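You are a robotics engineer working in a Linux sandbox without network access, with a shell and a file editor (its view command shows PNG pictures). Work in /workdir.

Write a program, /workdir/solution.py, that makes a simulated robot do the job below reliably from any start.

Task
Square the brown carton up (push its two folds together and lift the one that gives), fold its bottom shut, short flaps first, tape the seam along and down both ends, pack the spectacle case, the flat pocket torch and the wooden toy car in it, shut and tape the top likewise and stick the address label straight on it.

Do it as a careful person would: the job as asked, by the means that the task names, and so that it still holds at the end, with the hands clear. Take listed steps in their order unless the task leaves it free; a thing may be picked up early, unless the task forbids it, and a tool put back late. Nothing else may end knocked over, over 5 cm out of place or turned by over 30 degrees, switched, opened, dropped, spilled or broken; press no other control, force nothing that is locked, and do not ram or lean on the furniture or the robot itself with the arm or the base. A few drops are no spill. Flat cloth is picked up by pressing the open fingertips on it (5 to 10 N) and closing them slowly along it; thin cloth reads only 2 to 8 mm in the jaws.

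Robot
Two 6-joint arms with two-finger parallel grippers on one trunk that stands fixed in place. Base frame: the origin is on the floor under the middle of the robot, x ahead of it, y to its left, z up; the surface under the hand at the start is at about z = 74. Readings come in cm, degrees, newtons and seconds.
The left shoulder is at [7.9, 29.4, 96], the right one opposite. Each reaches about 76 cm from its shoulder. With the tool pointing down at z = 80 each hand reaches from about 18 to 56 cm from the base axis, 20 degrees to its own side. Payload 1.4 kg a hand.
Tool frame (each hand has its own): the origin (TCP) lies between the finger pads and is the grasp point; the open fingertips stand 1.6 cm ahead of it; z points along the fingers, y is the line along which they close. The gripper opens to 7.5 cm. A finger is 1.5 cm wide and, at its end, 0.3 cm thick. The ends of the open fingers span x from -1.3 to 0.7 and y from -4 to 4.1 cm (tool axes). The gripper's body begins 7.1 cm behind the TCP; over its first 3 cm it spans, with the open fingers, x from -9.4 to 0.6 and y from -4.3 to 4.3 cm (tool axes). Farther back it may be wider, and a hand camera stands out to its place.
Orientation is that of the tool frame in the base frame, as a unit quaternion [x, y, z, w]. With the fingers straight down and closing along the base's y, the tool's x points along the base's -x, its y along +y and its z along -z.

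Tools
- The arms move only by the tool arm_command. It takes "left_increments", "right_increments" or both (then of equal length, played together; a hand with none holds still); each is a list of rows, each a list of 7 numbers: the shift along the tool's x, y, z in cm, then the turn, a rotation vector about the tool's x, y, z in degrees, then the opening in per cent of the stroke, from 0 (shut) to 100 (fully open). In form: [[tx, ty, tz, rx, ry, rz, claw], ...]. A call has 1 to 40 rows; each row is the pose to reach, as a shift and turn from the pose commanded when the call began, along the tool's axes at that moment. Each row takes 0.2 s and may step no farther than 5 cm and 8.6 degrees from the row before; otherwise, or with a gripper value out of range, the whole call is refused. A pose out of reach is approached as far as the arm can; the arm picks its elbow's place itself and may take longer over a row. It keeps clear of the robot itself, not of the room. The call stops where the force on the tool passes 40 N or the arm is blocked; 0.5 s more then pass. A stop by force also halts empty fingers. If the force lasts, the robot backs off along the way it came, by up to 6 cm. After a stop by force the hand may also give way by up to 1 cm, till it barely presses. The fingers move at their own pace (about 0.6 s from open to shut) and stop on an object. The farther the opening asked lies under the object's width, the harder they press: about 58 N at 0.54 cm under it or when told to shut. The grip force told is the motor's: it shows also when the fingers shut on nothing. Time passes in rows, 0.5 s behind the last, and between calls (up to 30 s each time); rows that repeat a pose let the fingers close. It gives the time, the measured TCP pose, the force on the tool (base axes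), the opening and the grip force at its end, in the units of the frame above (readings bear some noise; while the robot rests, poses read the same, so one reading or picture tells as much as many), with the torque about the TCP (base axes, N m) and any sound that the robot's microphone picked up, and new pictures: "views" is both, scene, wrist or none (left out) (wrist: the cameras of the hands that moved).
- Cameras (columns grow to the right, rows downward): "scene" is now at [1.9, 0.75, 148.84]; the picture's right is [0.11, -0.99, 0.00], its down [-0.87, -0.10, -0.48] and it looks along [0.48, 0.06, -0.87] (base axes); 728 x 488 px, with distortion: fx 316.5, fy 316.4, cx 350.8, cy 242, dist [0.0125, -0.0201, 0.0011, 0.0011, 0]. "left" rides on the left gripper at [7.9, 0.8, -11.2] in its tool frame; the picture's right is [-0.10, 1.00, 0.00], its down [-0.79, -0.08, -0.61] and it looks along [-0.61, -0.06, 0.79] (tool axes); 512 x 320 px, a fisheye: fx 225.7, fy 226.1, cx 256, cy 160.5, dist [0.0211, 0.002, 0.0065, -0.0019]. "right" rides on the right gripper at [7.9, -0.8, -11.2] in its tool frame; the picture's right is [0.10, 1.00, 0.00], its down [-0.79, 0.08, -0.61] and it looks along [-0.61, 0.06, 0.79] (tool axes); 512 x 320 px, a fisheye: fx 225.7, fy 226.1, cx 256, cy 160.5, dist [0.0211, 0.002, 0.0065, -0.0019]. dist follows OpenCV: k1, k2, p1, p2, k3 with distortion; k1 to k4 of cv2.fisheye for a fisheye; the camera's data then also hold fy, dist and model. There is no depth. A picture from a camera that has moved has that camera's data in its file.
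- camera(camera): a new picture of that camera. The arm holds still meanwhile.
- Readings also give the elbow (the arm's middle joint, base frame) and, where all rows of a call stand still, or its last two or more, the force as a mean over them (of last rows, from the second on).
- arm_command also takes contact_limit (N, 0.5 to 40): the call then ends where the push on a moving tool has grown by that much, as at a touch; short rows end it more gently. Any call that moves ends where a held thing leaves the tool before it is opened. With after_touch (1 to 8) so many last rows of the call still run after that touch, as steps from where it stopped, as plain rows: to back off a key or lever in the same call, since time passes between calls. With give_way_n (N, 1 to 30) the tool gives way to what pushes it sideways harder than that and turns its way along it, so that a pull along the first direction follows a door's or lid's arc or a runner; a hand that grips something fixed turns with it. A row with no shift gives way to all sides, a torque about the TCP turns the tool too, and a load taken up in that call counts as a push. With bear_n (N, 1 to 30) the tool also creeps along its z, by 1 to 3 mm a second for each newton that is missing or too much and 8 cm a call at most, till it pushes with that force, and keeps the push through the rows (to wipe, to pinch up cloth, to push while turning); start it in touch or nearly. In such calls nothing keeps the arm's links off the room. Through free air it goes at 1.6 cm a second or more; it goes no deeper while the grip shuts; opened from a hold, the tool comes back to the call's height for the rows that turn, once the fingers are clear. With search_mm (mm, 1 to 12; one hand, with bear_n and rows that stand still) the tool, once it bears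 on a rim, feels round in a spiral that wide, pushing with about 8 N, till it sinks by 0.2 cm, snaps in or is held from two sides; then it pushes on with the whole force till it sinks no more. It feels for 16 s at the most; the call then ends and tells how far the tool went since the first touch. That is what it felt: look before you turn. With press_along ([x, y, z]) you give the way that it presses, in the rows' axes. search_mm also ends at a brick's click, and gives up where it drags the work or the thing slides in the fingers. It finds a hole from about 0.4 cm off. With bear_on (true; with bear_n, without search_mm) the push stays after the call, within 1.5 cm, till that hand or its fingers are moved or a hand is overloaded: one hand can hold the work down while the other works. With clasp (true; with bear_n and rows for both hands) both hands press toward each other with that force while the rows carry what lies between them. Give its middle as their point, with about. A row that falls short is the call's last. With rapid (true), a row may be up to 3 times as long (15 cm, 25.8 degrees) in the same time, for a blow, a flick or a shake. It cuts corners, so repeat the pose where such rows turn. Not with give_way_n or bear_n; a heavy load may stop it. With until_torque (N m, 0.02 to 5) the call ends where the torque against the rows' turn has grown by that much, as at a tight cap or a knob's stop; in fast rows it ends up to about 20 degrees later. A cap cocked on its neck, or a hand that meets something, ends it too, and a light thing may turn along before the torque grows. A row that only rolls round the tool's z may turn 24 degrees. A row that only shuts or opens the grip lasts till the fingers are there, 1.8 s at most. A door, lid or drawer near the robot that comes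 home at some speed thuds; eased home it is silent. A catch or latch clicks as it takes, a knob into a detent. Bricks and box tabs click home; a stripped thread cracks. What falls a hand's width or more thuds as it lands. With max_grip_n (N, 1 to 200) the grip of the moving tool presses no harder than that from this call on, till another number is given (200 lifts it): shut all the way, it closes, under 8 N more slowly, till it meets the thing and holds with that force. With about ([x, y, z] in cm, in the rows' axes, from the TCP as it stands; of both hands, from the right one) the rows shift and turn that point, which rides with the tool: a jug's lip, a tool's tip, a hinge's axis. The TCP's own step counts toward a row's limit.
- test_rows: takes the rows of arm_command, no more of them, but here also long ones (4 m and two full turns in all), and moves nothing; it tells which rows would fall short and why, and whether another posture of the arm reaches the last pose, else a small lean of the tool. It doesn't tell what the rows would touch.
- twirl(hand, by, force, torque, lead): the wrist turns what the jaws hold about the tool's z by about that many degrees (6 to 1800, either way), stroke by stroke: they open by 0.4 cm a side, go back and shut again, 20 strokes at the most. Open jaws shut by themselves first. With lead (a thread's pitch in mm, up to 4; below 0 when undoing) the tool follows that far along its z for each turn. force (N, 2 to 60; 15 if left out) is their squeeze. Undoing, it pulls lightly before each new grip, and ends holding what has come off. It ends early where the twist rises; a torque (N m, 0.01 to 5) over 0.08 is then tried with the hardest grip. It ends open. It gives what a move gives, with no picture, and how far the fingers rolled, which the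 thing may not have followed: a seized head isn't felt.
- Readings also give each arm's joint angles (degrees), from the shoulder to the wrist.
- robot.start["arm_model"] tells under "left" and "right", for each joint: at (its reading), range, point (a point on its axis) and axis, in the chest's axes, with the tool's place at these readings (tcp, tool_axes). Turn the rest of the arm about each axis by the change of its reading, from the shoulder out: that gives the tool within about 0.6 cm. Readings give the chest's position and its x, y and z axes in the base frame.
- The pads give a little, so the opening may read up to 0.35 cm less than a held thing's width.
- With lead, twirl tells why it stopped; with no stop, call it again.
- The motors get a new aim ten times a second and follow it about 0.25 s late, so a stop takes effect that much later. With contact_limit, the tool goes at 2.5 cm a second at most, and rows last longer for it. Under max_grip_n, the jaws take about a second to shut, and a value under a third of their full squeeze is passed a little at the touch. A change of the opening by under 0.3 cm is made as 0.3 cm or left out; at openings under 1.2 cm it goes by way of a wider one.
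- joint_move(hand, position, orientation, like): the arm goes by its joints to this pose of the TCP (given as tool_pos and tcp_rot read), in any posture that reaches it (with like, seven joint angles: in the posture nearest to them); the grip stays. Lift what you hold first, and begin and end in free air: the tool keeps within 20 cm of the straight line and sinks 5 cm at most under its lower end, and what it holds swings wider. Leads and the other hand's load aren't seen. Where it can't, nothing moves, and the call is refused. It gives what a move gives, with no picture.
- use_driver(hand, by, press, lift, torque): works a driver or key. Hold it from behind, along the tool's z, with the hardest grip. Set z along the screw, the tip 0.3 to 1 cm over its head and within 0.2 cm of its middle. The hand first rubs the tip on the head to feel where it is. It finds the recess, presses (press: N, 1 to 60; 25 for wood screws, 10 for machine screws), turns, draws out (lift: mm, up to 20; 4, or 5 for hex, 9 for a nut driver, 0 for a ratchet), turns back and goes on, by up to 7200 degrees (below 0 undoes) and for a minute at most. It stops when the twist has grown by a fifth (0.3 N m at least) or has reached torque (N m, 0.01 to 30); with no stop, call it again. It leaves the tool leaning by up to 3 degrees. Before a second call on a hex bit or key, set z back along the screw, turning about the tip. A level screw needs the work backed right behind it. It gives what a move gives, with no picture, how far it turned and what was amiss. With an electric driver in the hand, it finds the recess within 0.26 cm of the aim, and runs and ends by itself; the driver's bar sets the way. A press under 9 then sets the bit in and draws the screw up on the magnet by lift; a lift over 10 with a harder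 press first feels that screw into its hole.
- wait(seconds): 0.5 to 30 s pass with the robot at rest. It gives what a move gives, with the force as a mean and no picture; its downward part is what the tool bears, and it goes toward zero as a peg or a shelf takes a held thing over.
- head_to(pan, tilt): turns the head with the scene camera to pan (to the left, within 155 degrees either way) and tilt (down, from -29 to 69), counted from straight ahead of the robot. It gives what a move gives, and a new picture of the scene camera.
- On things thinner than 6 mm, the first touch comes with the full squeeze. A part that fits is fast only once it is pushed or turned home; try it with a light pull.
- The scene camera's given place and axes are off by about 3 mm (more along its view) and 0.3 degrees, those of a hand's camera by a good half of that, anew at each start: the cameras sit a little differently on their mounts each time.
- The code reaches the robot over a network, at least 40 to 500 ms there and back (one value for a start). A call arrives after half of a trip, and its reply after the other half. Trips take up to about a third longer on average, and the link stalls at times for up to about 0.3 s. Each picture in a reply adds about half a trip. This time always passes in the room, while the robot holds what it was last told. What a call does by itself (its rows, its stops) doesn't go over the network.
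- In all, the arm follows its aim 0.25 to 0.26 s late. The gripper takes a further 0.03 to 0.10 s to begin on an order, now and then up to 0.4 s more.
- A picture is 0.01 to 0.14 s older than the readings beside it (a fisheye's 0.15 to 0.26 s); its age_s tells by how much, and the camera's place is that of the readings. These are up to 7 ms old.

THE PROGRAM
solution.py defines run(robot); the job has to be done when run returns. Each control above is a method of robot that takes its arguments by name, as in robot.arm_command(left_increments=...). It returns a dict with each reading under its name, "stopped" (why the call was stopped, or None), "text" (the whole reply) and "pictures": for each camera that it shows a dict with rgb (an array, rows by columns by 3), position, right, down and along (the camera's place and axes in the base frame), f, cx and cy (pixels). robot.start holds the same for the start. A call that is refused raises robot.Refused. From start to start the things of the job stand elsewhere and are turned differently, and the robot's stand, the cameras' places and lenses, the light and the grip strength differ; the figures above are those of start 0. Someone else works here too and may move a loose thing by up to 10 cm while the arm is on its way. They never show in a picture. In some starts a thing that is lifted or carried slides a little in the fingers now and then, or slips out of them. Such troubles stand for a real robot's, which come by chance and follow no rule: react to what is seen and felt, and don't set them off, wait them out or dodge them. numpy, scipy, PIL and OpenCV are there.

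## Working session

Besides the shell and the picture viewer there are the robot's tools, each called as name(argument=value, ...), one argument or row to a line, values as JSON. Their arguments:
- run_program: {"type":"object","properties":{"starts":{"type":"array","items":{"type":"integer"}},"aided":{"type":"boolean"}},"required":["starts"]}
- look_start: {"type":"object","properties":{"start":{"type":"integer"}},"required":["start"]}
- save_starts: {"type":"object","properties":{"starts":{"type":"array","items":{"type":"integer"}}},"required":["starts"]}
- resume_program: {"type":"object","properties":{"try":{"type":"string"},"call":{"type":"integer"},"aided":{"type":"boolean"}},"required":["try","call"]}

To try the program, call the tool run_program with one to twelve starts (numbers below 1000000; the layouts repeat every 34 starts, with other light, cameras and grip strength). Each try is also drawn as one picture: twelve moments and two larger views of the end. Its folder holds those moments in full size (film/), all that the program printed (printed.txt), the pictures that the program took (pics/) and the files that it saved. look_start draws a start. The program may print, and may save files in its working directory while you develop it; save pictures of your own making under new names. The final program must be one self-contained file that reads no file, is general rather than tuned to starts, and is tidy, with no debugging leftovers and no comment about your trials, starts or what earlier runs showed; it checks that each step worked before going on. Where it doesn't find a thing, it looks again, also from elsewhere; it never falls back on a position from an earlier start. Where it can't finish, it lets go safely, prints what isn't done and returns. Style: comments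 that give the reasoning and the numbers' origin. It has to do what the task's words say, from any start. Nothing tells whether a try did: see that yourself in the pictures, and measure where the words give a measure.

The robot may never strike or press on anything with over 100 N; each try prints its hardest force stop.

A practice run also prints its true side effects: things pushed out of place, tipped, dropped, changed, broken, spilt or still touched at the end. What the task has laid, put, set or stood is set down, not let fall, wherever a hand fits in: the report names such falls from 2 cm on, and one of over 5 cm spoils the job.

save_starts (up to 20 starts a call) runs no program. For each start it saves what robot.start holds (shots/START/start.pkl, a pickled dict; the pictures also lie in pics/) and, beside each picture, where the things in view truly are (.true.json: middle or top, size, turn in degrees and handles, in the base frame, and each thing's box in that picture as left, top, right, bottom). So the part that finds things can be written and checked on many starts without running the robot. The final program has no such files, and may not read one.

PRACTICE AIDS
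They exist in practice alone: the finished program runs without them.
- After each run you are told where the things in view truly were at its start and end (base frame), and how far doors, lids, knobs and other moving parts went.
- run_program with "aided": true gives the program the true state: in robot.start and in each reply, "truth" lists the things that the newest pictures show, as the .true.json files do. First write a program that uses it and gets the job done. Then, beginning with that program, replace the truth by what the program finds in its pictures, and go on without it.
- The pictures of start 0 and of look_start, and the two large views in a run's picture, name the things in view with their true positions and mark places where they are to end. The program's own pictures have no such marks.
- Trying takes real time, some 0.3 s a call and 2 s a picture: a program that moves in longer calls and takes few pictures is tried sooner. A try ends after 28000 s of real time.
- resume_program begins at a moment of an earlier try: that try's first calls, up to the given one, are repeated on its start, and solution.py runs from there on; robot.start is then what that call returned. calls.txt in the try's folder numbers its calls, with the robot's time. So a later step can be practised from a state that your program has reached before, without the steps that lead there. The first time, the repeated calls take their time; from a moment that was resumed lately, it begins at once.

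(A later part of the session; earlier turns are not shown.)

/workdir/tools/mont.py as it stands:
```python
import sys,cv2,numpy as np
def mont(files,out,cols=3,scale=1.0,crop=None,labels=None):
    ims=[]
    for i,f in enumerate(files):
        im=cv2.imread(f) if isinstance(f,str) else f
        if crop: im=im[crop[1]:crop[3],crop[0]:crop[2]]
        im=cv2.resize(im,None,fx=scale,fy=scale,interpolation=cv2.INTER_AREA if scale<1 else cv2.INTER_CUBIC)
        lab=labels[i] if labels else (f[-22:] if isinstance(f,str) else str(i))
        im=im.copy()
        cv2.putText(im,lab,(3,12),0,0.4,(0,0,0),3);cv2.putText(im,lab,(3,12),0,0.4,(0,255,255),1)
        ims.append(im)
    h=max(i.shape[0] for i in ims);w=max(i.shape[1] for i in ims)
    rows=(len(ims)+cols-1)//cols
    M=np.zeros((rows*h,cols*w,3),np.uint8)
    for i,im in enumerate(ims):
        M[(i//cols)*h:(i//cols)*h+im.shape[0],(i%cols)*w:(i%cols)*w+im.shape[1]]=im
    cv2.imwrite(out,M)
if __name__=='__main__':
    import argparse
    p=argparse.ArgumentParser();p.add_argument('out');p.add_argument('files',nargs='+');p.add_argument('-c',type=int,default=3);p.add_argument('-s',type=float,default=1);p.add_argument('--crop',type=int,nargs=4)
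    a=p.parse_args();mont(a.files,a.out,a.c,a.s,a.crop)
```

```bash
cd /workdir; cat tools/tape.py; ./py tools/tape.py 079_start2 296 319 | cut -c1-170;  ./py tools/tape.py 079_start3 240 251 | cut -c1-170
```

```text
# ./py tools/tape.py RUN i j : roller (read, true) in the seam frame; true is relative to the true carton
import sys
exec(open('/workdir/tools/st.py').read())
from scipy.optimize import least_squares
run=sys.argv[1]; a,b=int(sys.argv[2]),int(sys.argv[3]); L=pickle.load(open(f'/workdir/runs/{run}/log.pkl','rb')); job=load(run,a); seam=Seam(job.carton)
B=np.column_stack([seam.way,cross(Z,seam.way),Z]); MID=vec(-14.15,5,0); HANDLE=vec(-8.85,-1.8,0)
for l in L:
    g={x['name']:x for x in l.get('truth') or []}.get('blue tape gun')
    if g and abs(g.get('tilt',0))<2 and g['centre'][2]<78 and 'handles' in g: HANDLE=rot(Z,-g['yaw'])@(vec(*g['handles'][0])-vec(*g['centre'])); break
def true_gun(g,G):
    def f(r):
        R=Rot.from_rotvec(r).as_matrix()@G[:3,:3]
        return [*((R@HANDLE-(vec(*g['handles'][0])-vec(*g['centre'])))/0.05),(acos(R[2,2])-g.get('tilt',0))/0.4,wrap(bearing(R[:,0])-g['yaw'])/0.4*min(1,3*np.hypot(*R[:2,0])),*(r/0.2)]
    R=Rot.from_rotvec(least_squares(f,np.zeros(3)).x).as_matrix()@G[:3,:3]
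    return pose(vec(*g['centre'])-R@MID,R)
for i in range(a,b+1):
    l=L[i]
    if 'right_tool_pos' not in l: continue
    job.now=l; G=job.at('right')@inv(TAPING_GRIP); t={x['name']:x for x in l.get('truth') or []}; g=t.get('blue tape gun'); c=t.get('brown carton')
    s=f"{i} {'LR'['right_cmd' in l]} roller {(G[:3,3]-seam.top)@B} lean {90-acos(G[:3,0]@seam.way):.0f} F {(job.force('right')@B).round()}"
    if g and c and 'handles' in g:
        T=true_gun(g,G); box=min([(vec(*c["centre"])-job.carton.side(k)[0]-.17*job.carton.side(k)[2])@B for k in(1,3)],key=np.linalg.norm); dy=wrap(c['yaw']-bearing(job.carton.seam),180); p=(T[:3,3]-seam.top)@B-box*[1,1,0]; p[1]-=p[0]*sin(dy)
        s+=f" TRUE {p} lean {90-acos(T[:3,0]@seam.way):.0f} yaw {90-acos(T[:3,2]@seam.way):.0f} tip {90-acos(T[2,2]):.0f} box {box[:2]} {dy:.0f}"
    print(s,f"L {job.tip('left')[2]-seam.top[2]:.1f} {job.force('left')[2]:.0f}",l['text'].partition('heard:')[2].split('\n')[0])
296 R roller [10.2  2.2  2. ] lean -38 F [-2. -1.  1.] TRUE [4.1 0.7 1.2] lean -40 yaw -2 tip 2 box [5.1 2. ] 3 L 1.0 18  rip
297 R roller [11.2  2.6  1.8] lean -53 F [0. 0. 5.] TRUE [4.9 0.8 1.2] lean -55 yaw -1 tip 3 box [5.1 2. ] 3 L 1.0 18 
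298 R roller [12.6  1.8  1.8] lean -55 F [-0.  0.  2.] TRUE [6.2 0.  1.3] lean -58 yaw -1 tip 4 box [5.1 2. ] 3 L 1.0 18  rip
299 R roller [13.7  1.3  1.8] lean -55 F [-3.  1.  2.] TRUE [ 7.1 -0.6  1.4] lean -58 yaw -1 tip 4 box [5.1 2. ] 3 L 1.0 19 
300 R roller [14.6  1.2  1.8] lean -54 F [-2. -0.  2.] TRUE [ 8.  -0.6  1.3] lean -57 yaw -1 tip 4 box [5.1 2. ] 3 L 1.0 18  rip
301 R roller [15.5  1.4  1.8] lean -54 F [-3.  1.  1.] TRUE [ 8.9 -0.6  1.4] lean -57 yaw -1 tip 3 box [5.1 2. ] 3 L 1.0 18 
302 R roller [16.2  1.4  1.8] lean -54 F [-3. -0.  1.] TRUE [ 9.6 -0.7  1.4] lean -57 yaw -1 tip 3 box [5.1 2. ] 3 L 1.0 17  rip
303 R roller [17.1  1.5  1.8] lean -54 F [-3.  1.  2.] TRUE [10.4 -0.6  1.3] lean -57 yaw -1 tip 4 box [5.1 2. ] 3 L 1.0 18 
304 R roller [21.5  0.9 -1. ] lean -46 F [-1.  1. -5.] TRUE [15.2 -1.5 -2. ] lean -48 yaw -3 tip 3 box [5.1 2. ] 3 L 1.0 17 
305 R roller [22.1  1.7 -1.6] lean -49 F [-0.  0. -3.] TRUE [15.9 -0.8 -2.6] lean -51 yaw -4 tip 3 box [5.1 2. ] 3 L 1.0 18 
306 R roller [22.1  1.7 -1.6] lean -49 F [-0.  0. -3.] TRUE [15.9 -0.8 -2.6] lean -51 yaw -4 tip 3 box [5.1 2. ] 3 L 1.0 18 
307 R roller [22.1  1.7 -1.6] lean -49 F [-0. -0. -4.] TRUE [15.9 -0.8 -2.6] lean -51 yaw -4 tip 3 box [5.1 2. ] 3 L 1.0 18 
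308 R roller [22.1  1.7 -1.6] lean -49 F [-0.  1. -4.] TRUE [15.9 -0.8 -2.6] lean -51 yaw -4 tip 3 box [5.1 2. ] 3 L 1.0 18 
309 R roller [22.1  1.7 -1.6] lean -49 F [-2.  1. -4.] TRUE [15.9 -0.8 -2.6] lean -51 yaw -4 tip 3 box [5.1 2. ] 3 L 1.0 19 
310 R roller [22.2  1.7 -1.6] lean -49 F [-1. -1. -4.] TRUE [15.9 -0.8 -2.6] lean -51 yaw -4 tip 3 box [5.1 2. ] 3 L 1.0 18 
311 R roller [22.2  1.7 -1.6] lean -49 F [-1.  1. -3.] TRUE [15.9 -0.8 -2.6] lean -51 yaw -4 tip 3 box [5.1 2. ] 3 L 1.0 18 
312 R roller [22.2  1.7 -1.6] lean -49 F [-0.  0. -3.] TRUE [15.9 -1.1 -2.6] lean -51 yaw -4 tip 3 box [5.1 2. ] 4 L 1.0 18 
313 R roller [22.2  1.8 -1.6] lean -49 F [-1.  0. -4.] TRUE [15.9 -1.1 -2.6] lean -51 yaw -4 tip 3 box [5.1 2. ] 4 L 1.0 17 
314 R roller [22.2  1.8 -1.6] lean -49 F [-2.  1. -3.] TRUE [15.9 -1.1 -2.6] lean -51 yaw -4 tip 3 box [5.1 2. ] 4 L 1.0 17 
315 R roller [22.1  1.8 -1.6] lean -49 F [ 1. -1. -4.] TRUE [15.8 -0.9 -2.7] lean -51 yaw -3 tip 3 box [5.1 2. ] 4 L 1.0 18 
316 R roller [18.6  5.2 -1.7] lean -45 F [ 2. -1. -3.] TRUE [12.6  2.7 -2.7] lean -47 yaw -1 tip 1 box [5.1 2. ] 4 L 1.0 19 
317 R roller [18.5  3.6 -1.8] lean -39 F [ 2.  1. -5.] TRUE [12.5  1.3 -2.8] lean -40 yaw 0 tip -0 box [5.1 2. ] 4 L 1.0 18 
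318 R roller [18.5  2.  -1.8] lean -33 F [ 3.  1. -2.] TRUE [12.8 -0.4 -2.8] lean -34 yaw -0 tip 0 box [5.1 2. ] 4 L 1.0 17  snap
319 R roller [27.5  0.9  7.4] lean -15 F [ 0.  0. -5.] TRUE [21.9 -1.7  6. ] lean -17 yaw -2 tip -0 box [5.1 2. ] 4 L 1.0 17 
241 R roller [2.7 0.3 0.7] lean -24 F [-1. -1.  1.] TRUE [ 5.1 -0.6  1.2] lean -21 yaw 1 tip -4 box [-0.5  0.3] 0 L -0.1 14  rip
242 R roller [4.6 0.5 1.2] lean -38 F [-2. -1.  2.] TRUE [ 6.9 -0.4  1.3] lean -35 yaw 1 tip -5 box [-0.5  0.3] 0 L -0.1 14  rip
243 R roller [6.  0.9 1.7] lean -53 F [ 0. -1.  5.] TRUE [8.2 0.4 1.2] lean -49 yaw 0 tip -4 box [-0.5  0.3] 0 L -0.1 14  rip
244 R roller [8.2 0.9 1.8] lean -53 F [-2.  1. -0.] TRUE [10.2  0.4  1.3] lean -50 yaw -0 tip -3 box [-0.5  0.3] 0 L -0.1 15  rip
245 R roller [10.6  0.5  0.2] lean -48 F [-1. -0. -3.] TRUE [13.1 -0.1 -0.4] lean -45 yaw 0 tip -4 box [-0.5  0.3] 0 L -0.1 14 
246 R roller [11.3  1.1 -0.8] lean -51 F [-0. -0. -4.] TRUE [13.7  0.4 -1.4] lean -48 yaw 0 tip -4 box [-0.5  0.3] 0 L -0.1 14 
247 R roller [ 9.2  0.6 -1. ] lean -50 F [ 5.  1. -3.] TRUE [12.7 -0.2 -1.7] lean -46 yaw -1 tip -5 box [-1.1  0.1] 1 L -0.1 13  rip
248 R roller [ 9.2  1.4 -0.5] lean -52 F [ 1.  1. -5.] TRUE [12.6  0.8 -1.3] lean -47 yaw -0 tip -4 box [-1.1  0.1] 1 L -0.1 13 
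249 R roller [ 9.3  1.2 -3.9] lean -52 F [ 5.  0. -3.] TRUE [12.6  0.5 -4.6] lean -48 yaw -1 tip -4 box [-1.1  0.1] 1 L -0.1 13  rip
250 R roller [ 9.2  1.2 -3.9] lean -44 F [ 4.  1. -6.] TRUE [12.7  0.4 -4.4] lean -40 yaw -0 tip -4 box [-1.1  0.1] 1 L -0.1 14  snap
251 R roller [15.2  1.2  6.3] lean -22 F [-1.  1. -6.] TRUE [18.7  0.2  6.6] lean -19 yaw 0 tip -4 box [-1.1  0.1] 1 L -0.1 13 
```

```bash
cd /workdir; ./py tools/pic.py 079_start2 330 412 478 548 -c 2 -z 1; ./py tools/pic.py -h 2>&1 | head -3; head -12 tools/pic.py
```

```text
Traceback (most recent call last):
  File "/workdir/tools/pic.py", line 16, in <module>
    k=min(range(len(idx)),key=lambda k:abs(idx[k]-int(w))); im=cv2.imread(pics[k])
# ./py tools/pic.py RUN_startN i j ... [-c cols] [-s scale] [-z 1 = no crop]: pictures of these log entries -> /tmp/m.png
import sys,glob,os,cv2
sys.path.insert(0,'/workdir/tools')
from mont import mont
a=sys.argv[1:]; opt={}
for k in('-c','-s','-z'):
    if k in a: i=a.index(k); opt[k]=float(a[i+1]); del a[i:i+2]
files=[];labs=[]
for w in a:
    if 'start' in w:
        d='/workdir/runs/'+w; run=w
        pics=sorted(glob.glob(d+'/pics/*.png'),key=lambda f:int(os.path.basename(f).split('_')[0])); pics=[p for p in pics if not os.path.basename(p).startswith('000')]
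```

```bash
cd /workdir; ./py tools/tape.py 079_start2 264 295 | cut -c1-170 | sed 's/ roller//; s/lean //g; s/  */ /g' | awk 'NR<12 || NR%2==0'; echo; ./py tools/tape.py 079_start2 356 401 | cut -c1-170 | sed 's/ roller//; s/lean //g; s/  */ /g' | awk '(NR>3 && NR<8) || NR%4==0|| NR>34'; grep '^#3[0-9][0-9]' runs/079_start2/printed.txt | cut -c1-250 | head -5
```

```text
265 L [-3.5 3.9 2.2] 30 F [-3. -1. -1.] TRUE [-10.5 1.3 1.8] 30 yaw 21 tip 10 box [7.5 2.4] 3 L 1.3 20 
266 R [-2.2 1.7 2.2] 5 F [-1. -1. -3.] TRUE [-9.1 -0.5 1.5] 6 yaw -4 tip -1 box [7.5 2.4] 3 L 1.3 20 
268 R [-10.7 1.9 -6.2] 8 F [ 0. 1. -3.] TRUE [-17.4 -0.4 -6.7] 10 yaw -3 tip -1 box [7.5 2.4] 3 L 1.3 20 
269 R [-5.4 1.6 -6.3] 7 F [-6. -1. -4.] TRUE [-12.5 -0.7 -6.8] 9 yaw -2 tip -2 box [7.5 2.4] 3 L 1.3 20 
270 R [-5.3 2.1 -6.4] 9 F [-6. -1. -3.] TRUE [-12.4 -0.4 -6.9] 10 yaw -1 tip -1 box [7.5 2.4] 3 L 1.3 20 
271 R [-5.3 1.7 -4.6] 9 F [-4. 1. -5.] TRUE [-12.6 -0.7 -5.3] 9 yaw -1 tip -1 box [7.5 2.4] 3 L 1.3 19 rip
272 R [-5.3 1.7 -3.7] 9 F [-4. -1. -6.] TRUE [-12.5 -0.6 -4.2] 10 yaw -2 tip -1 box [7.5 2.4] 3 L 1.3 20 
273 R [-5.3 1.8 -3.2] 9 F [-2. 1. -6.] TRUE [-12.6 -0.4 -3.7] 10 yaw -3 tip -1 box [7.5 2.4] 3 L 1.3 21 
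274 R [-5.3 1.9 -2.8] 9 F [-2. -0. -5.] TRUE [-12.7 -0.4 -3.4] 9 yaw -2 tip -1 box [7.5 2.4] 3 L 1.3 20 
275 R [-5.3 1.8 -2.3] 9 F [-2. 1. -5.] TRUE [-12.7 -0.4 -2.9] 9 yaw -2 tip -1 box [7.5 2.4] 3 L 1.3 19 
276 R [-5.3 1.9 -1.9] 9 F [-1. 2. -5.] TRUE [-12.6 -0.4 -2.4] 10 yaw -3 tip -1 box [7.5 2.4] 3 L 1.3 18 
277 R [-5.3 1.8 -1.5] 9 F [-2. 2. -5.] TRUE [-12.5 -0.6 -2.1] 10 yaw -1 tip -1 box [7.5 2.4] 3 L 1.3 20 
279 R [-5.3 1.8 -0.7] 9 F [-2. 0. -5.] TRUE [-12.5 -0.6 -1.3] 10 yaw -1 tip -1 box [7.5 2.4] 3 L 1.3 20 
281 R [-5.2 1.8 0.1] 9 F [-1. 1. -5.] TRUE [-12.6 -0.7 -0.4] 10 yaw 0 tip -1 box [7.5 2.4] 3 L 1.3 20 
283 R [-1.7 2.5 1.6] 15 F [-2. -1. -3.] TRUE [-8.8 -0. 1.1] 17 yaw -2 tip -1 box [7.5 2.4] 3 L 1.3 21 
285 R [-0.8 0.2 1.2] 7 F [-2. 1. 11.] TRUE [-7.2 -1.3 1.1] 10 yaw -5 tip -3 box [7.5 2.4] 3 L 1.3 21 
288 R [7.5 2. 2.1] -12 F [-2. 0. 6.] TRUE [0.4 0.2 1.1] -11 yaw -1 tip -1 box [7.5 2.4] 3 L 1.3 20 rip, rip
290 L [7.6 2. 2.1] -12 F [-1. 1. 5.] TRUE [0.2 0.3 1.1] -11 yaw -2 tip -1 box [7.5 2.4] 3 L 2.9 1 
292 L [7.6 2. 2. ] -11 F [-1. 1. 6.] TRUE [0.4 0.2 1.1] -11 yaw -3 tip -0 box [7.5 2.9] 3 L 1.1 14 
295 R [10.7 2.3 2.2] -24 F [-1. 1. 6.] TRUE [2.7 0.1 1.1] -24 yaw -2 tip 0 box [7.5 2.9] 3 L 1.0 18 rip

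360 R [-13. 2. -3.2] 8 F [-2. 1. -5.] TRUE [-13.5 -0.4 -3.8] 8 yaw 3 tip -3 box [0.7 1.3] -4 L 1.5 20 rip
361 R [-13. 2. -2.1] 8 F [-2. 0. -6.] TRUE [-13.6 -0.5 -2.7] 8 yaw 4 tip -3 box [0.7 1.3] -4 L 1.5 19 
362 R [-13.1 2.2 -1.7] 8 F [-1. 1. -6.] TRUE [-13.6 -0.4 -2.2] 8 yaw 4 tip -2 box [0.7 1.3] -4 L 1.5 20 
363 R [-13. 2.2 -1.3] 8 F [-2. 1. -6.] TRUE [-13.6 -0.4 -1.9] 8 yaw 4 tip -2 box [0.7 1.3] -4 L 1.5 19 
364 R [-13. 2.1 -1. ] 8 F [-1. 2. -6.] TRUE [-13.6 -0.4 -1.5] 8 yaw 3 tip -3 box [0.7 1.3] -4 L 1.5 20 rip
368 R [-12.5 1.7 0.9] 8 F [-3. 0. -2.] TRUE [-13. -0.9 0.4] 9 yaw 5 tip -3 box [0.7 1.2] -4 L 1.5 19 rip
373 R [-4.3 1. 1.8] -4 F [-2. 0. 3.] TRUE [-4.4 -0.9 1.1] -2 yaw 4 tip -3 box [0.7 1.2] -4 L 1.5 19 rip, rip, rip
377 L [0.9 1.2 2.1] -11 F [-2. 0. 4.] TRUE [ 0.5 -0.8 1.2] -10 yaw 4 tip -3 box [0.8 1.7] -4 L 1.0 20 
382 R [5.9 1.1 2.3] -37 F [0. 0. 2.] TRUE [ 4.5 -0.6 1.1] -38 yaw 2 tip -1 box [0.8 1.7] -4 L 1.0 15 rip
386 R [10.8 0.1 2. ] -51 F [-1. 1. -0.] TRUE [ 9. -1.4 1.2] -53 yaw 2 tip -0 box [0.8 1.7] -4 L 1.0 17 rip
390 R [12.8 0.1 -0.6] -50 F [ 5. -2. -2.] TRUE [11.5 -1.6 -1.7] -51 yaw 1 tip -1 box [0.8 1.7] -4 L 1.0 15 rip
393 R [13.4 0.1 -0.1] -51 F [ 0. -1. -5.] TRUE [11.8 -1.5 -1.3] -52 yaw 2 tip -1 box [0.8 1.7] -4 L 1.0 15 
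394 R [13. 1.5 0.1] -52 F [ 2. -1. -5.] TRUE [11.6 -0.1 -0.8] -54 yaw 1 tip -0 box [0.8 1.7] -4 L 1.0 16 
395 R [13.1 1.3 -3.5] -52 F [ 3. 0. -2.] TRUE [11.5 -0.3 -4.4] -53 yaw 1 tip -0 box [0.8 1.7] -4 L 1.0 16 
396 R [13.4 0.9 -0. ] -51 F [-0. -1. -4.] TRUE [11.8 -0.6 -1. ] -53 yaw 2 tip -1 box [0.8 1.7] -4 L 1.0 16 
397 R [12.8 0.4 0.1] -51 F [ 3. 2. -4.] TRUE [11.5 -1.2 -1. ] -53 yaw 3 tip -1 box [0.8 1.7] -4 L 1.0 17 
398 R [12.9 -0.5 -3.6] -52 F [ 4. 0. -2.] TRUE [11.4 -2.1 -4.6] -53 yaw 2 tip -1 box [0.8 1.7] -4 L 1.0 16 
399 R [12.7 -0.6 -3.4] -44 F [ 3. -1. -5.] TRUE [11.4 -2. -4.5] -46 yaw 2 tip -1 box [0.8 1.7] -4 L 1.0 16 
400 R [12.8 -0.7 -3.4] -38 F [ 4. 2. -4.] TRUE [11.6 -1.9 -4.6] -39 yaw 1 tip -1 box [0.7 1.6] -4 L 1.0 15 snap
401 R [19.1 -1. 6.2] -19 F [ 0. 0. -6.] TRUE [18.3 -1.3 4.7] -19 yaw 2 tip -1 box [0.7 1.6] -4 L 1.0 16 
#305 t610 r [ 17.5   7.1 106.1] e [ 0.7  0.7 -1.1] 6 F [ 0. -1. -3.] w 2.19  right hand out of reach, approached as far as the arm can: row 5 (row 5: the arm would meet the robot's body; short by 0.7 cm and 2.0 degree
#306 t611 r [ 17.5   7.1 106.1] e [-1.4  4.  -1.2] 11 F [-0. -0. -3.] w 2.19  right hand out of reach, approached as far as the arm can: row 1 (row 1: the arm would meet the robot's body; short by 0.5 cm and 2.0 degree
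#307 t612 r [ 17.5   7.1 106.1] e [ 0.8  2.4 -1.7] 14 F [ 0. -0. -4.] w 2.19  right hand out of reach, approached as far as the arm can: row 1 (row 1: the arm would meet the robot's body; short by 0.5 cm and 2.0 degree
#308 t612 r [ 17.5   7.1 106.1] e [1.1 2.5 2.1] 14 F [-0. -1. -4.] w 2.19  right hand out of reach, approached as far as the arm can: row 1 (row 1: the arm would meet the robot's body; short by 0.6 cm and 2.0 degree
#309 t613 r [ 17.5   7.1 106.1] e [ 2.   1.4 -1.4] 7 F [ 0. -2. -4.] w 2.19  right hand out of reach, approached as far as the arm can: row 1 (row 1: the arm would meet the robot's body; short by 0.9 cm and 2.0 degree
```

```bash
cd /workdir; ls; wc -l src/*.py; cat build; cat src/e40.py; cat src/dbg.py
```

```text
__pycache__
build
last
pics
py
runs
shots
show
solution.py
src
start0
tools
view
   326 src/arms.py
    38 src/base0.py
   133 src/dbg.py
   135 src/dev.py
    22 src/e1.py
    39 src/e10.py
    50 src/e11.py
    48 src/e12.py
    58 src/e13.py
    36 src/e14.py
    45 src/e15.py
    53 src/e16.py
    57 src/e17.py
    50 src/e18.py
    47 src/e19.py
    12 src/e2.py
    54 src/e20.py
    38 src/e21.py
    47 src/e22.py
    64 src/e23.py
    59 src/e24.py
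    49 src/e25.py
    40 src/e26.py
    29 src/e3.py
     4 src/e30.py
     8 src/e31.py
     5 src/e32.py
     5 src/e33.py
     6 src/e34.py
    25 src/e35.py
    20 src/e4.py
     7 src/e40.py
     9 src/e41.py
    34 src/e42.py
     3 src/e43.py
     8 src/e44.py
     4 src/e45.py
     3 src/e46.py
    12 src/e47.py
    26 src/e5.py
    29 src/e6.py
    17 src/e7.py
    21 src/e8.py
    30 src/e9.py
   234 src/geo.py
   176 src/model.py
   260 src/see.py
   165 src/steps1.py
   241 src/steps2.py
   496 src/steps3.py
   418 src/steps4.py
   185 src/steps5.py
   125 src/steps6.py
    34 src/x.py
  4139 total
#!/bin/bash
# ./build e9 [RUN CALL] -> dev solution (with the commanded state of that moment)
cd /workdir; (cat src/geo.py src/model.py src/arms.py src/see.py $(ls src/steps*.py 2>/dev/null) src/dbg.py src/$1.py; [ -n "$2" ] && python3 tools/resume.py $2 "$3") > solution.py; python3 -m py_compile solution.py
def main(job):
    global TRACE; TRACE=1; KEEP['label']=1
    job.search(*KINDS); job.bench=choose_bench(job); mark('survey')
    square_up(job); job.park('right'); stand_up(job); set_square(job); ready_gun(job)
    shut_end(job); tape_seam(job); turn_over(job)
    pack(job)
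    shut_end(job); tape_seam(job); stick_label(job); return_gun(job); mark('done')

import pickle, json, time, os, sys, itertools, traceback
np.set_printoptions(precision=1, suppress=True, linewidth=170)
VERBOSE=False; DRY=False; TRUTH={}; LOG=[]; KEEP={}; RESUME=None; JOB=[]
def snapshot(s): return pickle.dumps(({k:v for k,v in vars(s).items() if k not in('robot','now')},KEEP)) if False else pickle.dumps((plain({k:v for k,v in vars(s).items() if k not in('robot','now','random')}),plain(KEEP)))
def plain(v):
    if isinstance(v,Block): return ('#B',v.T,v.half*2)
    if isinstance(v,Carton): return ('#C',v.T,v.shear,v.upper,v.lower)
    if isinstance(v,dict): return {k:plain(x) for k,x in v.items()}
    if isinstance(v,list): return [plain(x) for x in v]
    return v
def unplain(v):
    if isinstance(v,tuple) and v and isinstance(v[0],str) and v[0] in('#B','#C'): return (Block if v[0]=='#B' else Carton)(*v[1:])
    if isinstance(v,dict): return {k:unplain(x) for k,x in v.items()}
    if isinstance(v,list): return [unplain(x) for x in v]
    return v
_note=Arms.note
def note(s,r):
    if r.get('truth') and (r.get('pictures') or {}).get('scene') is not None:
        for k in [k for k,v in TRUTH.items() if 'now' in v]: del TRUTH[k]
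    for t in r.get('truth') or []: TRUTH[t['name'].replace('brown carton ','')]=t
    LOG.append({k:v for k,v in r.items() if k!='pictures'})
    if 'heard:' in r.get('text',''):
        heard=r['text'].split('heard:')[1].split('\n')[0].strip()
        if heard.replace('rip','').strip(', ') not in('','nothing'): print('   heard',len(LOG)-1,heard[:60])
    return _note(s,r)
Arms.note=note
def mark(tag):
    s=JOB[0]; LOG[-1]['job']=snapshot(s); LOG[-1]['known']=dict(TRUTH); LOG[-1]['tag']=tag
    print(f"== {tag} #{len(LOG)-1} t{s.now['t']:.0f} cpu{time.process_time():.0f}")
_play=Arms.play
def play(s,paths,**k):
    for h,p in paths.items():
        m=min(solve(h,T)[1] for T in p)
        if m<-1: print('  !! margin',len(LOG),h,round(m,1),solve(h,min(p,key=lambda T:solve(h,T)[1]))[0].round(),[f.name for f in traceback.extract_stack() if f.name not in('play','glide','move','jaws','follow','travel','settle')][-1])
    try: _play(s,paths,**k)
    finally:
        r=s.now; LOG[-1]['job']=snapshot(s)
        notes=[l for l in r['text'].split('\n') if l and not any(l.startswith(w) for w in('t:','left_','right_','chest','head pan','left joints allow','right joints allow','stops so far','heard'))]
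        for h,p in paths.items():
            M=s.at(h); LOG[-1][h+'_cmd']=p[-1]
            if VERBOSE or r['stopped'] or notes: print(f"#{len(LOG)-1} t{r['t']:.0f} {h[0]}",M[:3,3].round(1),'e',(M[:3,3]-p[-1][:3,3]).round(1),round(gap(M,p[-1])[1]),'F',s.force(h).round(),'w',s.width(h),(r['stopped'] or '')[:90],' | '.join(notes)[:140])
Arms.play=play
_init=Job.__init__
def init(s,robot):
    _init(s,robot); JOB[:]=[s]
    if RESUME:
        import base64,zlib
        R=pickle.loads(zlib.decompress(base64.b64decode(RESUME))); TRUTH.update(R['truth'])
        j,k=pickle.loads(R['job']); vars(s).update(unplain(j)); KEEP.update(unplain(k))
    LOG[-1].update(job=snapshot(s),known=dict(TRUTH))
Job.__init__=init
WHY={}
def why(s,hand,way,opening=None,skip=(),work=None,mates=None,**k):
    out=[]; held=len(s.load[hand])
    for i,(T,w) in enumerate(zip(way,np.broadcast_to(opening,len(way)))):
        q,m=solve(hand,T); j=np.minimum(q-Q_LO,Q_HI-q); out.append((m/5,i,'q%d=%d'%(j.argmin(),q[j.argmin()]) if j.min()<=m+1e-6 else 'reach'))
        b=s.shape(hand,q,w); rest=np.delete(b[held:],FINGER_ENDS,0); ids=np.delete(np.arange(len(b)-held),FINGER_ENDS)
        for n,ks in s.blocks.items():
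            if n not in skip: out.append((room(b,ks),i,n))
        out.append((own_room(hand,b),i,'own')); out.append((2.5*((rest[:,2]-rest[:,3]).min()-TABLE),i,'table'))
        for n,blk in enumerate(work[i] if work else()):
            d=blk.distance(rest[:,:3])-rest[:,3]; out.append((2.5*d.min(),i,'work%d/ball%d'%(n,ids[d.argmin()])))
        if mates: out.append((between(b,mates[i]),i,'mate'))
    return '%s %s@%d=%.1f'%(hand[0],*min(out)[:0:-1],min(out)[0])
_choose=Arms.choose
def choose(s,hand,make,choices,cost=None,enough=3.0,**k):
    p=_choose(s,hand,make,choices,cost,enough,**k)
    if p.way: WHY[id(p.way)]=(p.way,why(s,hand,p.way,**k))
    return p
Arms.choose=choose
_feasible=feasible
def feasible(plan,what,least=-1.0):
    ways=plan.way.values() if isinstance(plan.way,dict) else [plan.way]
    if isinstance(plan.way,np.ndarray): return (print('  plan',round(float(plan.score),1),what,'()',plan.choice[0],plan.way[:2,3]) if VERBOSE or DRY or plan.score<0 or KEEP.get('plans') else 0) or _feasible(plan,what,least)
    if VERBOSE or DRY or plan.score<0 or KEEP.get('plans'): print('  plan',round(float(plan.score),1),what,tuple(plan.choice.values()) if isinstance(plan.choice,dict) else plan.choice,*[WHY.get(id(w),'--')[1] for w in ways])
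    return _feasible(plan,what,least)
def state(tag=''):
    t=TRUTH; c=t.get('brown carton',{})
    g=lambda k:round(t[k]['now']) if k in t else '-'
    if c: print('   TRUTH',tag,c.get('centre'),c.get('yaw'),c.get('tilt'),'walls',*[g(k+' wall') for k in('left','back','right')],'bot',*[g(k+' bottom flap') for k in('left','right','front','back')],'top',*[g(k+' top flap') for k in('left','right','front','back')])
def see(job,tag=''):
    if not DRY: job.look(); state(tag)
_see=Job.see_carton
def see_carton(s,guess,*a,**k):
    K=_see(s,guess,*a,**k); c=TRUTH.get('brown carton')
    if K is None: print('   carton not seen')
    elif c:
        e=min([K.side(i)[0]+.17*K.side(i)[2]-c['centre'] for i in(1,3)],key=np.linalg.norm); w=[TRUTH[n]['now'] for n in('left wall','right wall') if n in TRUTH]
        print('   seen',K.middle,round(bearing(K.seam)),round(K.shear),'moved',(K.middle-guess.middle)[:2],'err',e,round(wrap(bearing(K.seam)-c['yaw'],180)),'true shear',w[:1],'tilt',c['tilt'])
    return K
Job.see_carton=see_carton
def traced(f,n):
    def g(job,*a,**k):
        r=f(job,*a,**k)
        if KEEP.get('plans'): see(job)
        mark('moved '+a[0] if n.startswith('move_') else n+' '+a[0] if n=='pack_good' else n); return r
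    return g
for _n in 'slide_to bend_short_flap iron_short_flap spread_near_flap hold_short_flaps finish_long_flap draw_tape move_good move_gun slide_carton square_up stand_up set_square shut_end tape_seam lay_over turn_over pack_good lay_label stick_label press_long_flaps'.split():
    if _n in globals(): globals()[_n]=traced(globals()[_n],_n)
TRACE=False
def true_roller(job,seam):
    if DRY or TRACE<2: return ''
    job.look(); g=TRUTH.get('blue tape gun'); G=job.at('right')@inv(TAPING_GRIP); d=vec(*g['centre'])-apply(G,[-14.15,5,0]); return vec(d@seam.way,d@cross(seam.way,Z),d[2])
def true_label(job):
    l,c=TRUTH.get('address label'),TRUTH.get('brown carton')
    return l and c and 'true yaw %.0f'%wrap(l['yaw']-c['yaw'],90)+' tilt %d z'%l['tilt']+str(l.get('foot_top_z'))
def dry_patch():
    def roller(s,job):
        p=(job.aim['right']@inv(TAPING_GRIP))[:3,3]-s.top; a,z=p@s.way,p[2]
        f=sys._getframe(1).f_locals.get('stages',[(0,3)])[-1]; a,z=f[0],f[1]
        return (END,-1,0) if a>END-.5 and z>0 else (a+2*(a<-10),1.2,0) if z>1.1 else (END*np.sign(a),z,0)
    Arms.press=lambda s,h,T,f:s.move(h,T); Seam.centre=lambda *a:0; Squeeze.slack=lambda s:-1.2; Seam.roller=roller; _d=draw_tape; Sight0=type('S',(),dict(mask=lambda s,*a:np.zeros((2,2),bool),draw=lambda s,*a:np.ones((2,2)))); _l=Job.look; Job.look=lambda s,*a,**k:(_l(s,*a,**k),Sight0())[1]
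    Job.review=lambda s,sight:True; globals().update(see_which=lambda job,*g:job.put_carton(g[1]) or job.park(*HANDS),flap_left_up=lambda job:0,see_label=lambda job,place:place); globals().update(shows_inside=lambda job,name:True,tape_shows=lambda job:True,draw_tape=lambda job:_d(job) or True)
def finish():
    pickle.dump(LOG,open('log.pkl','wb')); print(' '*2600)
def run(robot):
    job=Job(robot)
    try: main(job)
    except Exception as e:
        print('FAILED',repr(e),[f'{f.name}:{f.lineno}' for f in traceback.extract_tb(e.__traceback__)[2:] if f.name not in('g','repeated','feasible','play','glide','move')]); KEEP['failed']=repr(e)
    if not DRY: job.call('head_to',pan=150,tilt=-20); finish()
def probe(job,tag=''):
    see(job,tag)
    for h in HANDS: print('      ',h[0],'tip',job.tip(h),'lag',job.tip(h)-apply(job.aim[h],TIP),'F',job.force(h).round())

_follow=Squeeze.follow
def follow(s,stages,**k):
    if not KEEP.get('probe') or DRY or len(stages)<3 or stages[0][0]>stages[-1][0]: return _follow(s,stages,**k)
    for st in stages:
        _follow(s,[st],**k); j=s.job; j.look(); c=TRUTH['brown carton']; w=[TRUTH[n]['now'] for n in('left wall','right wall') if n in TRUTH]
        print('     cmd',st[0],round(st[1]),'true',w[:1],'tilt',c['tilt'],'z',c['centre'][2],'slack %.1f'%s.slack(),*[(j.tip(h)[2]-s.unloaded(h)[2]).round(1) for h in HANDS],*[j.force(h)[1:].round() for h in HANDS])
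Squeeze.follow=follow
```

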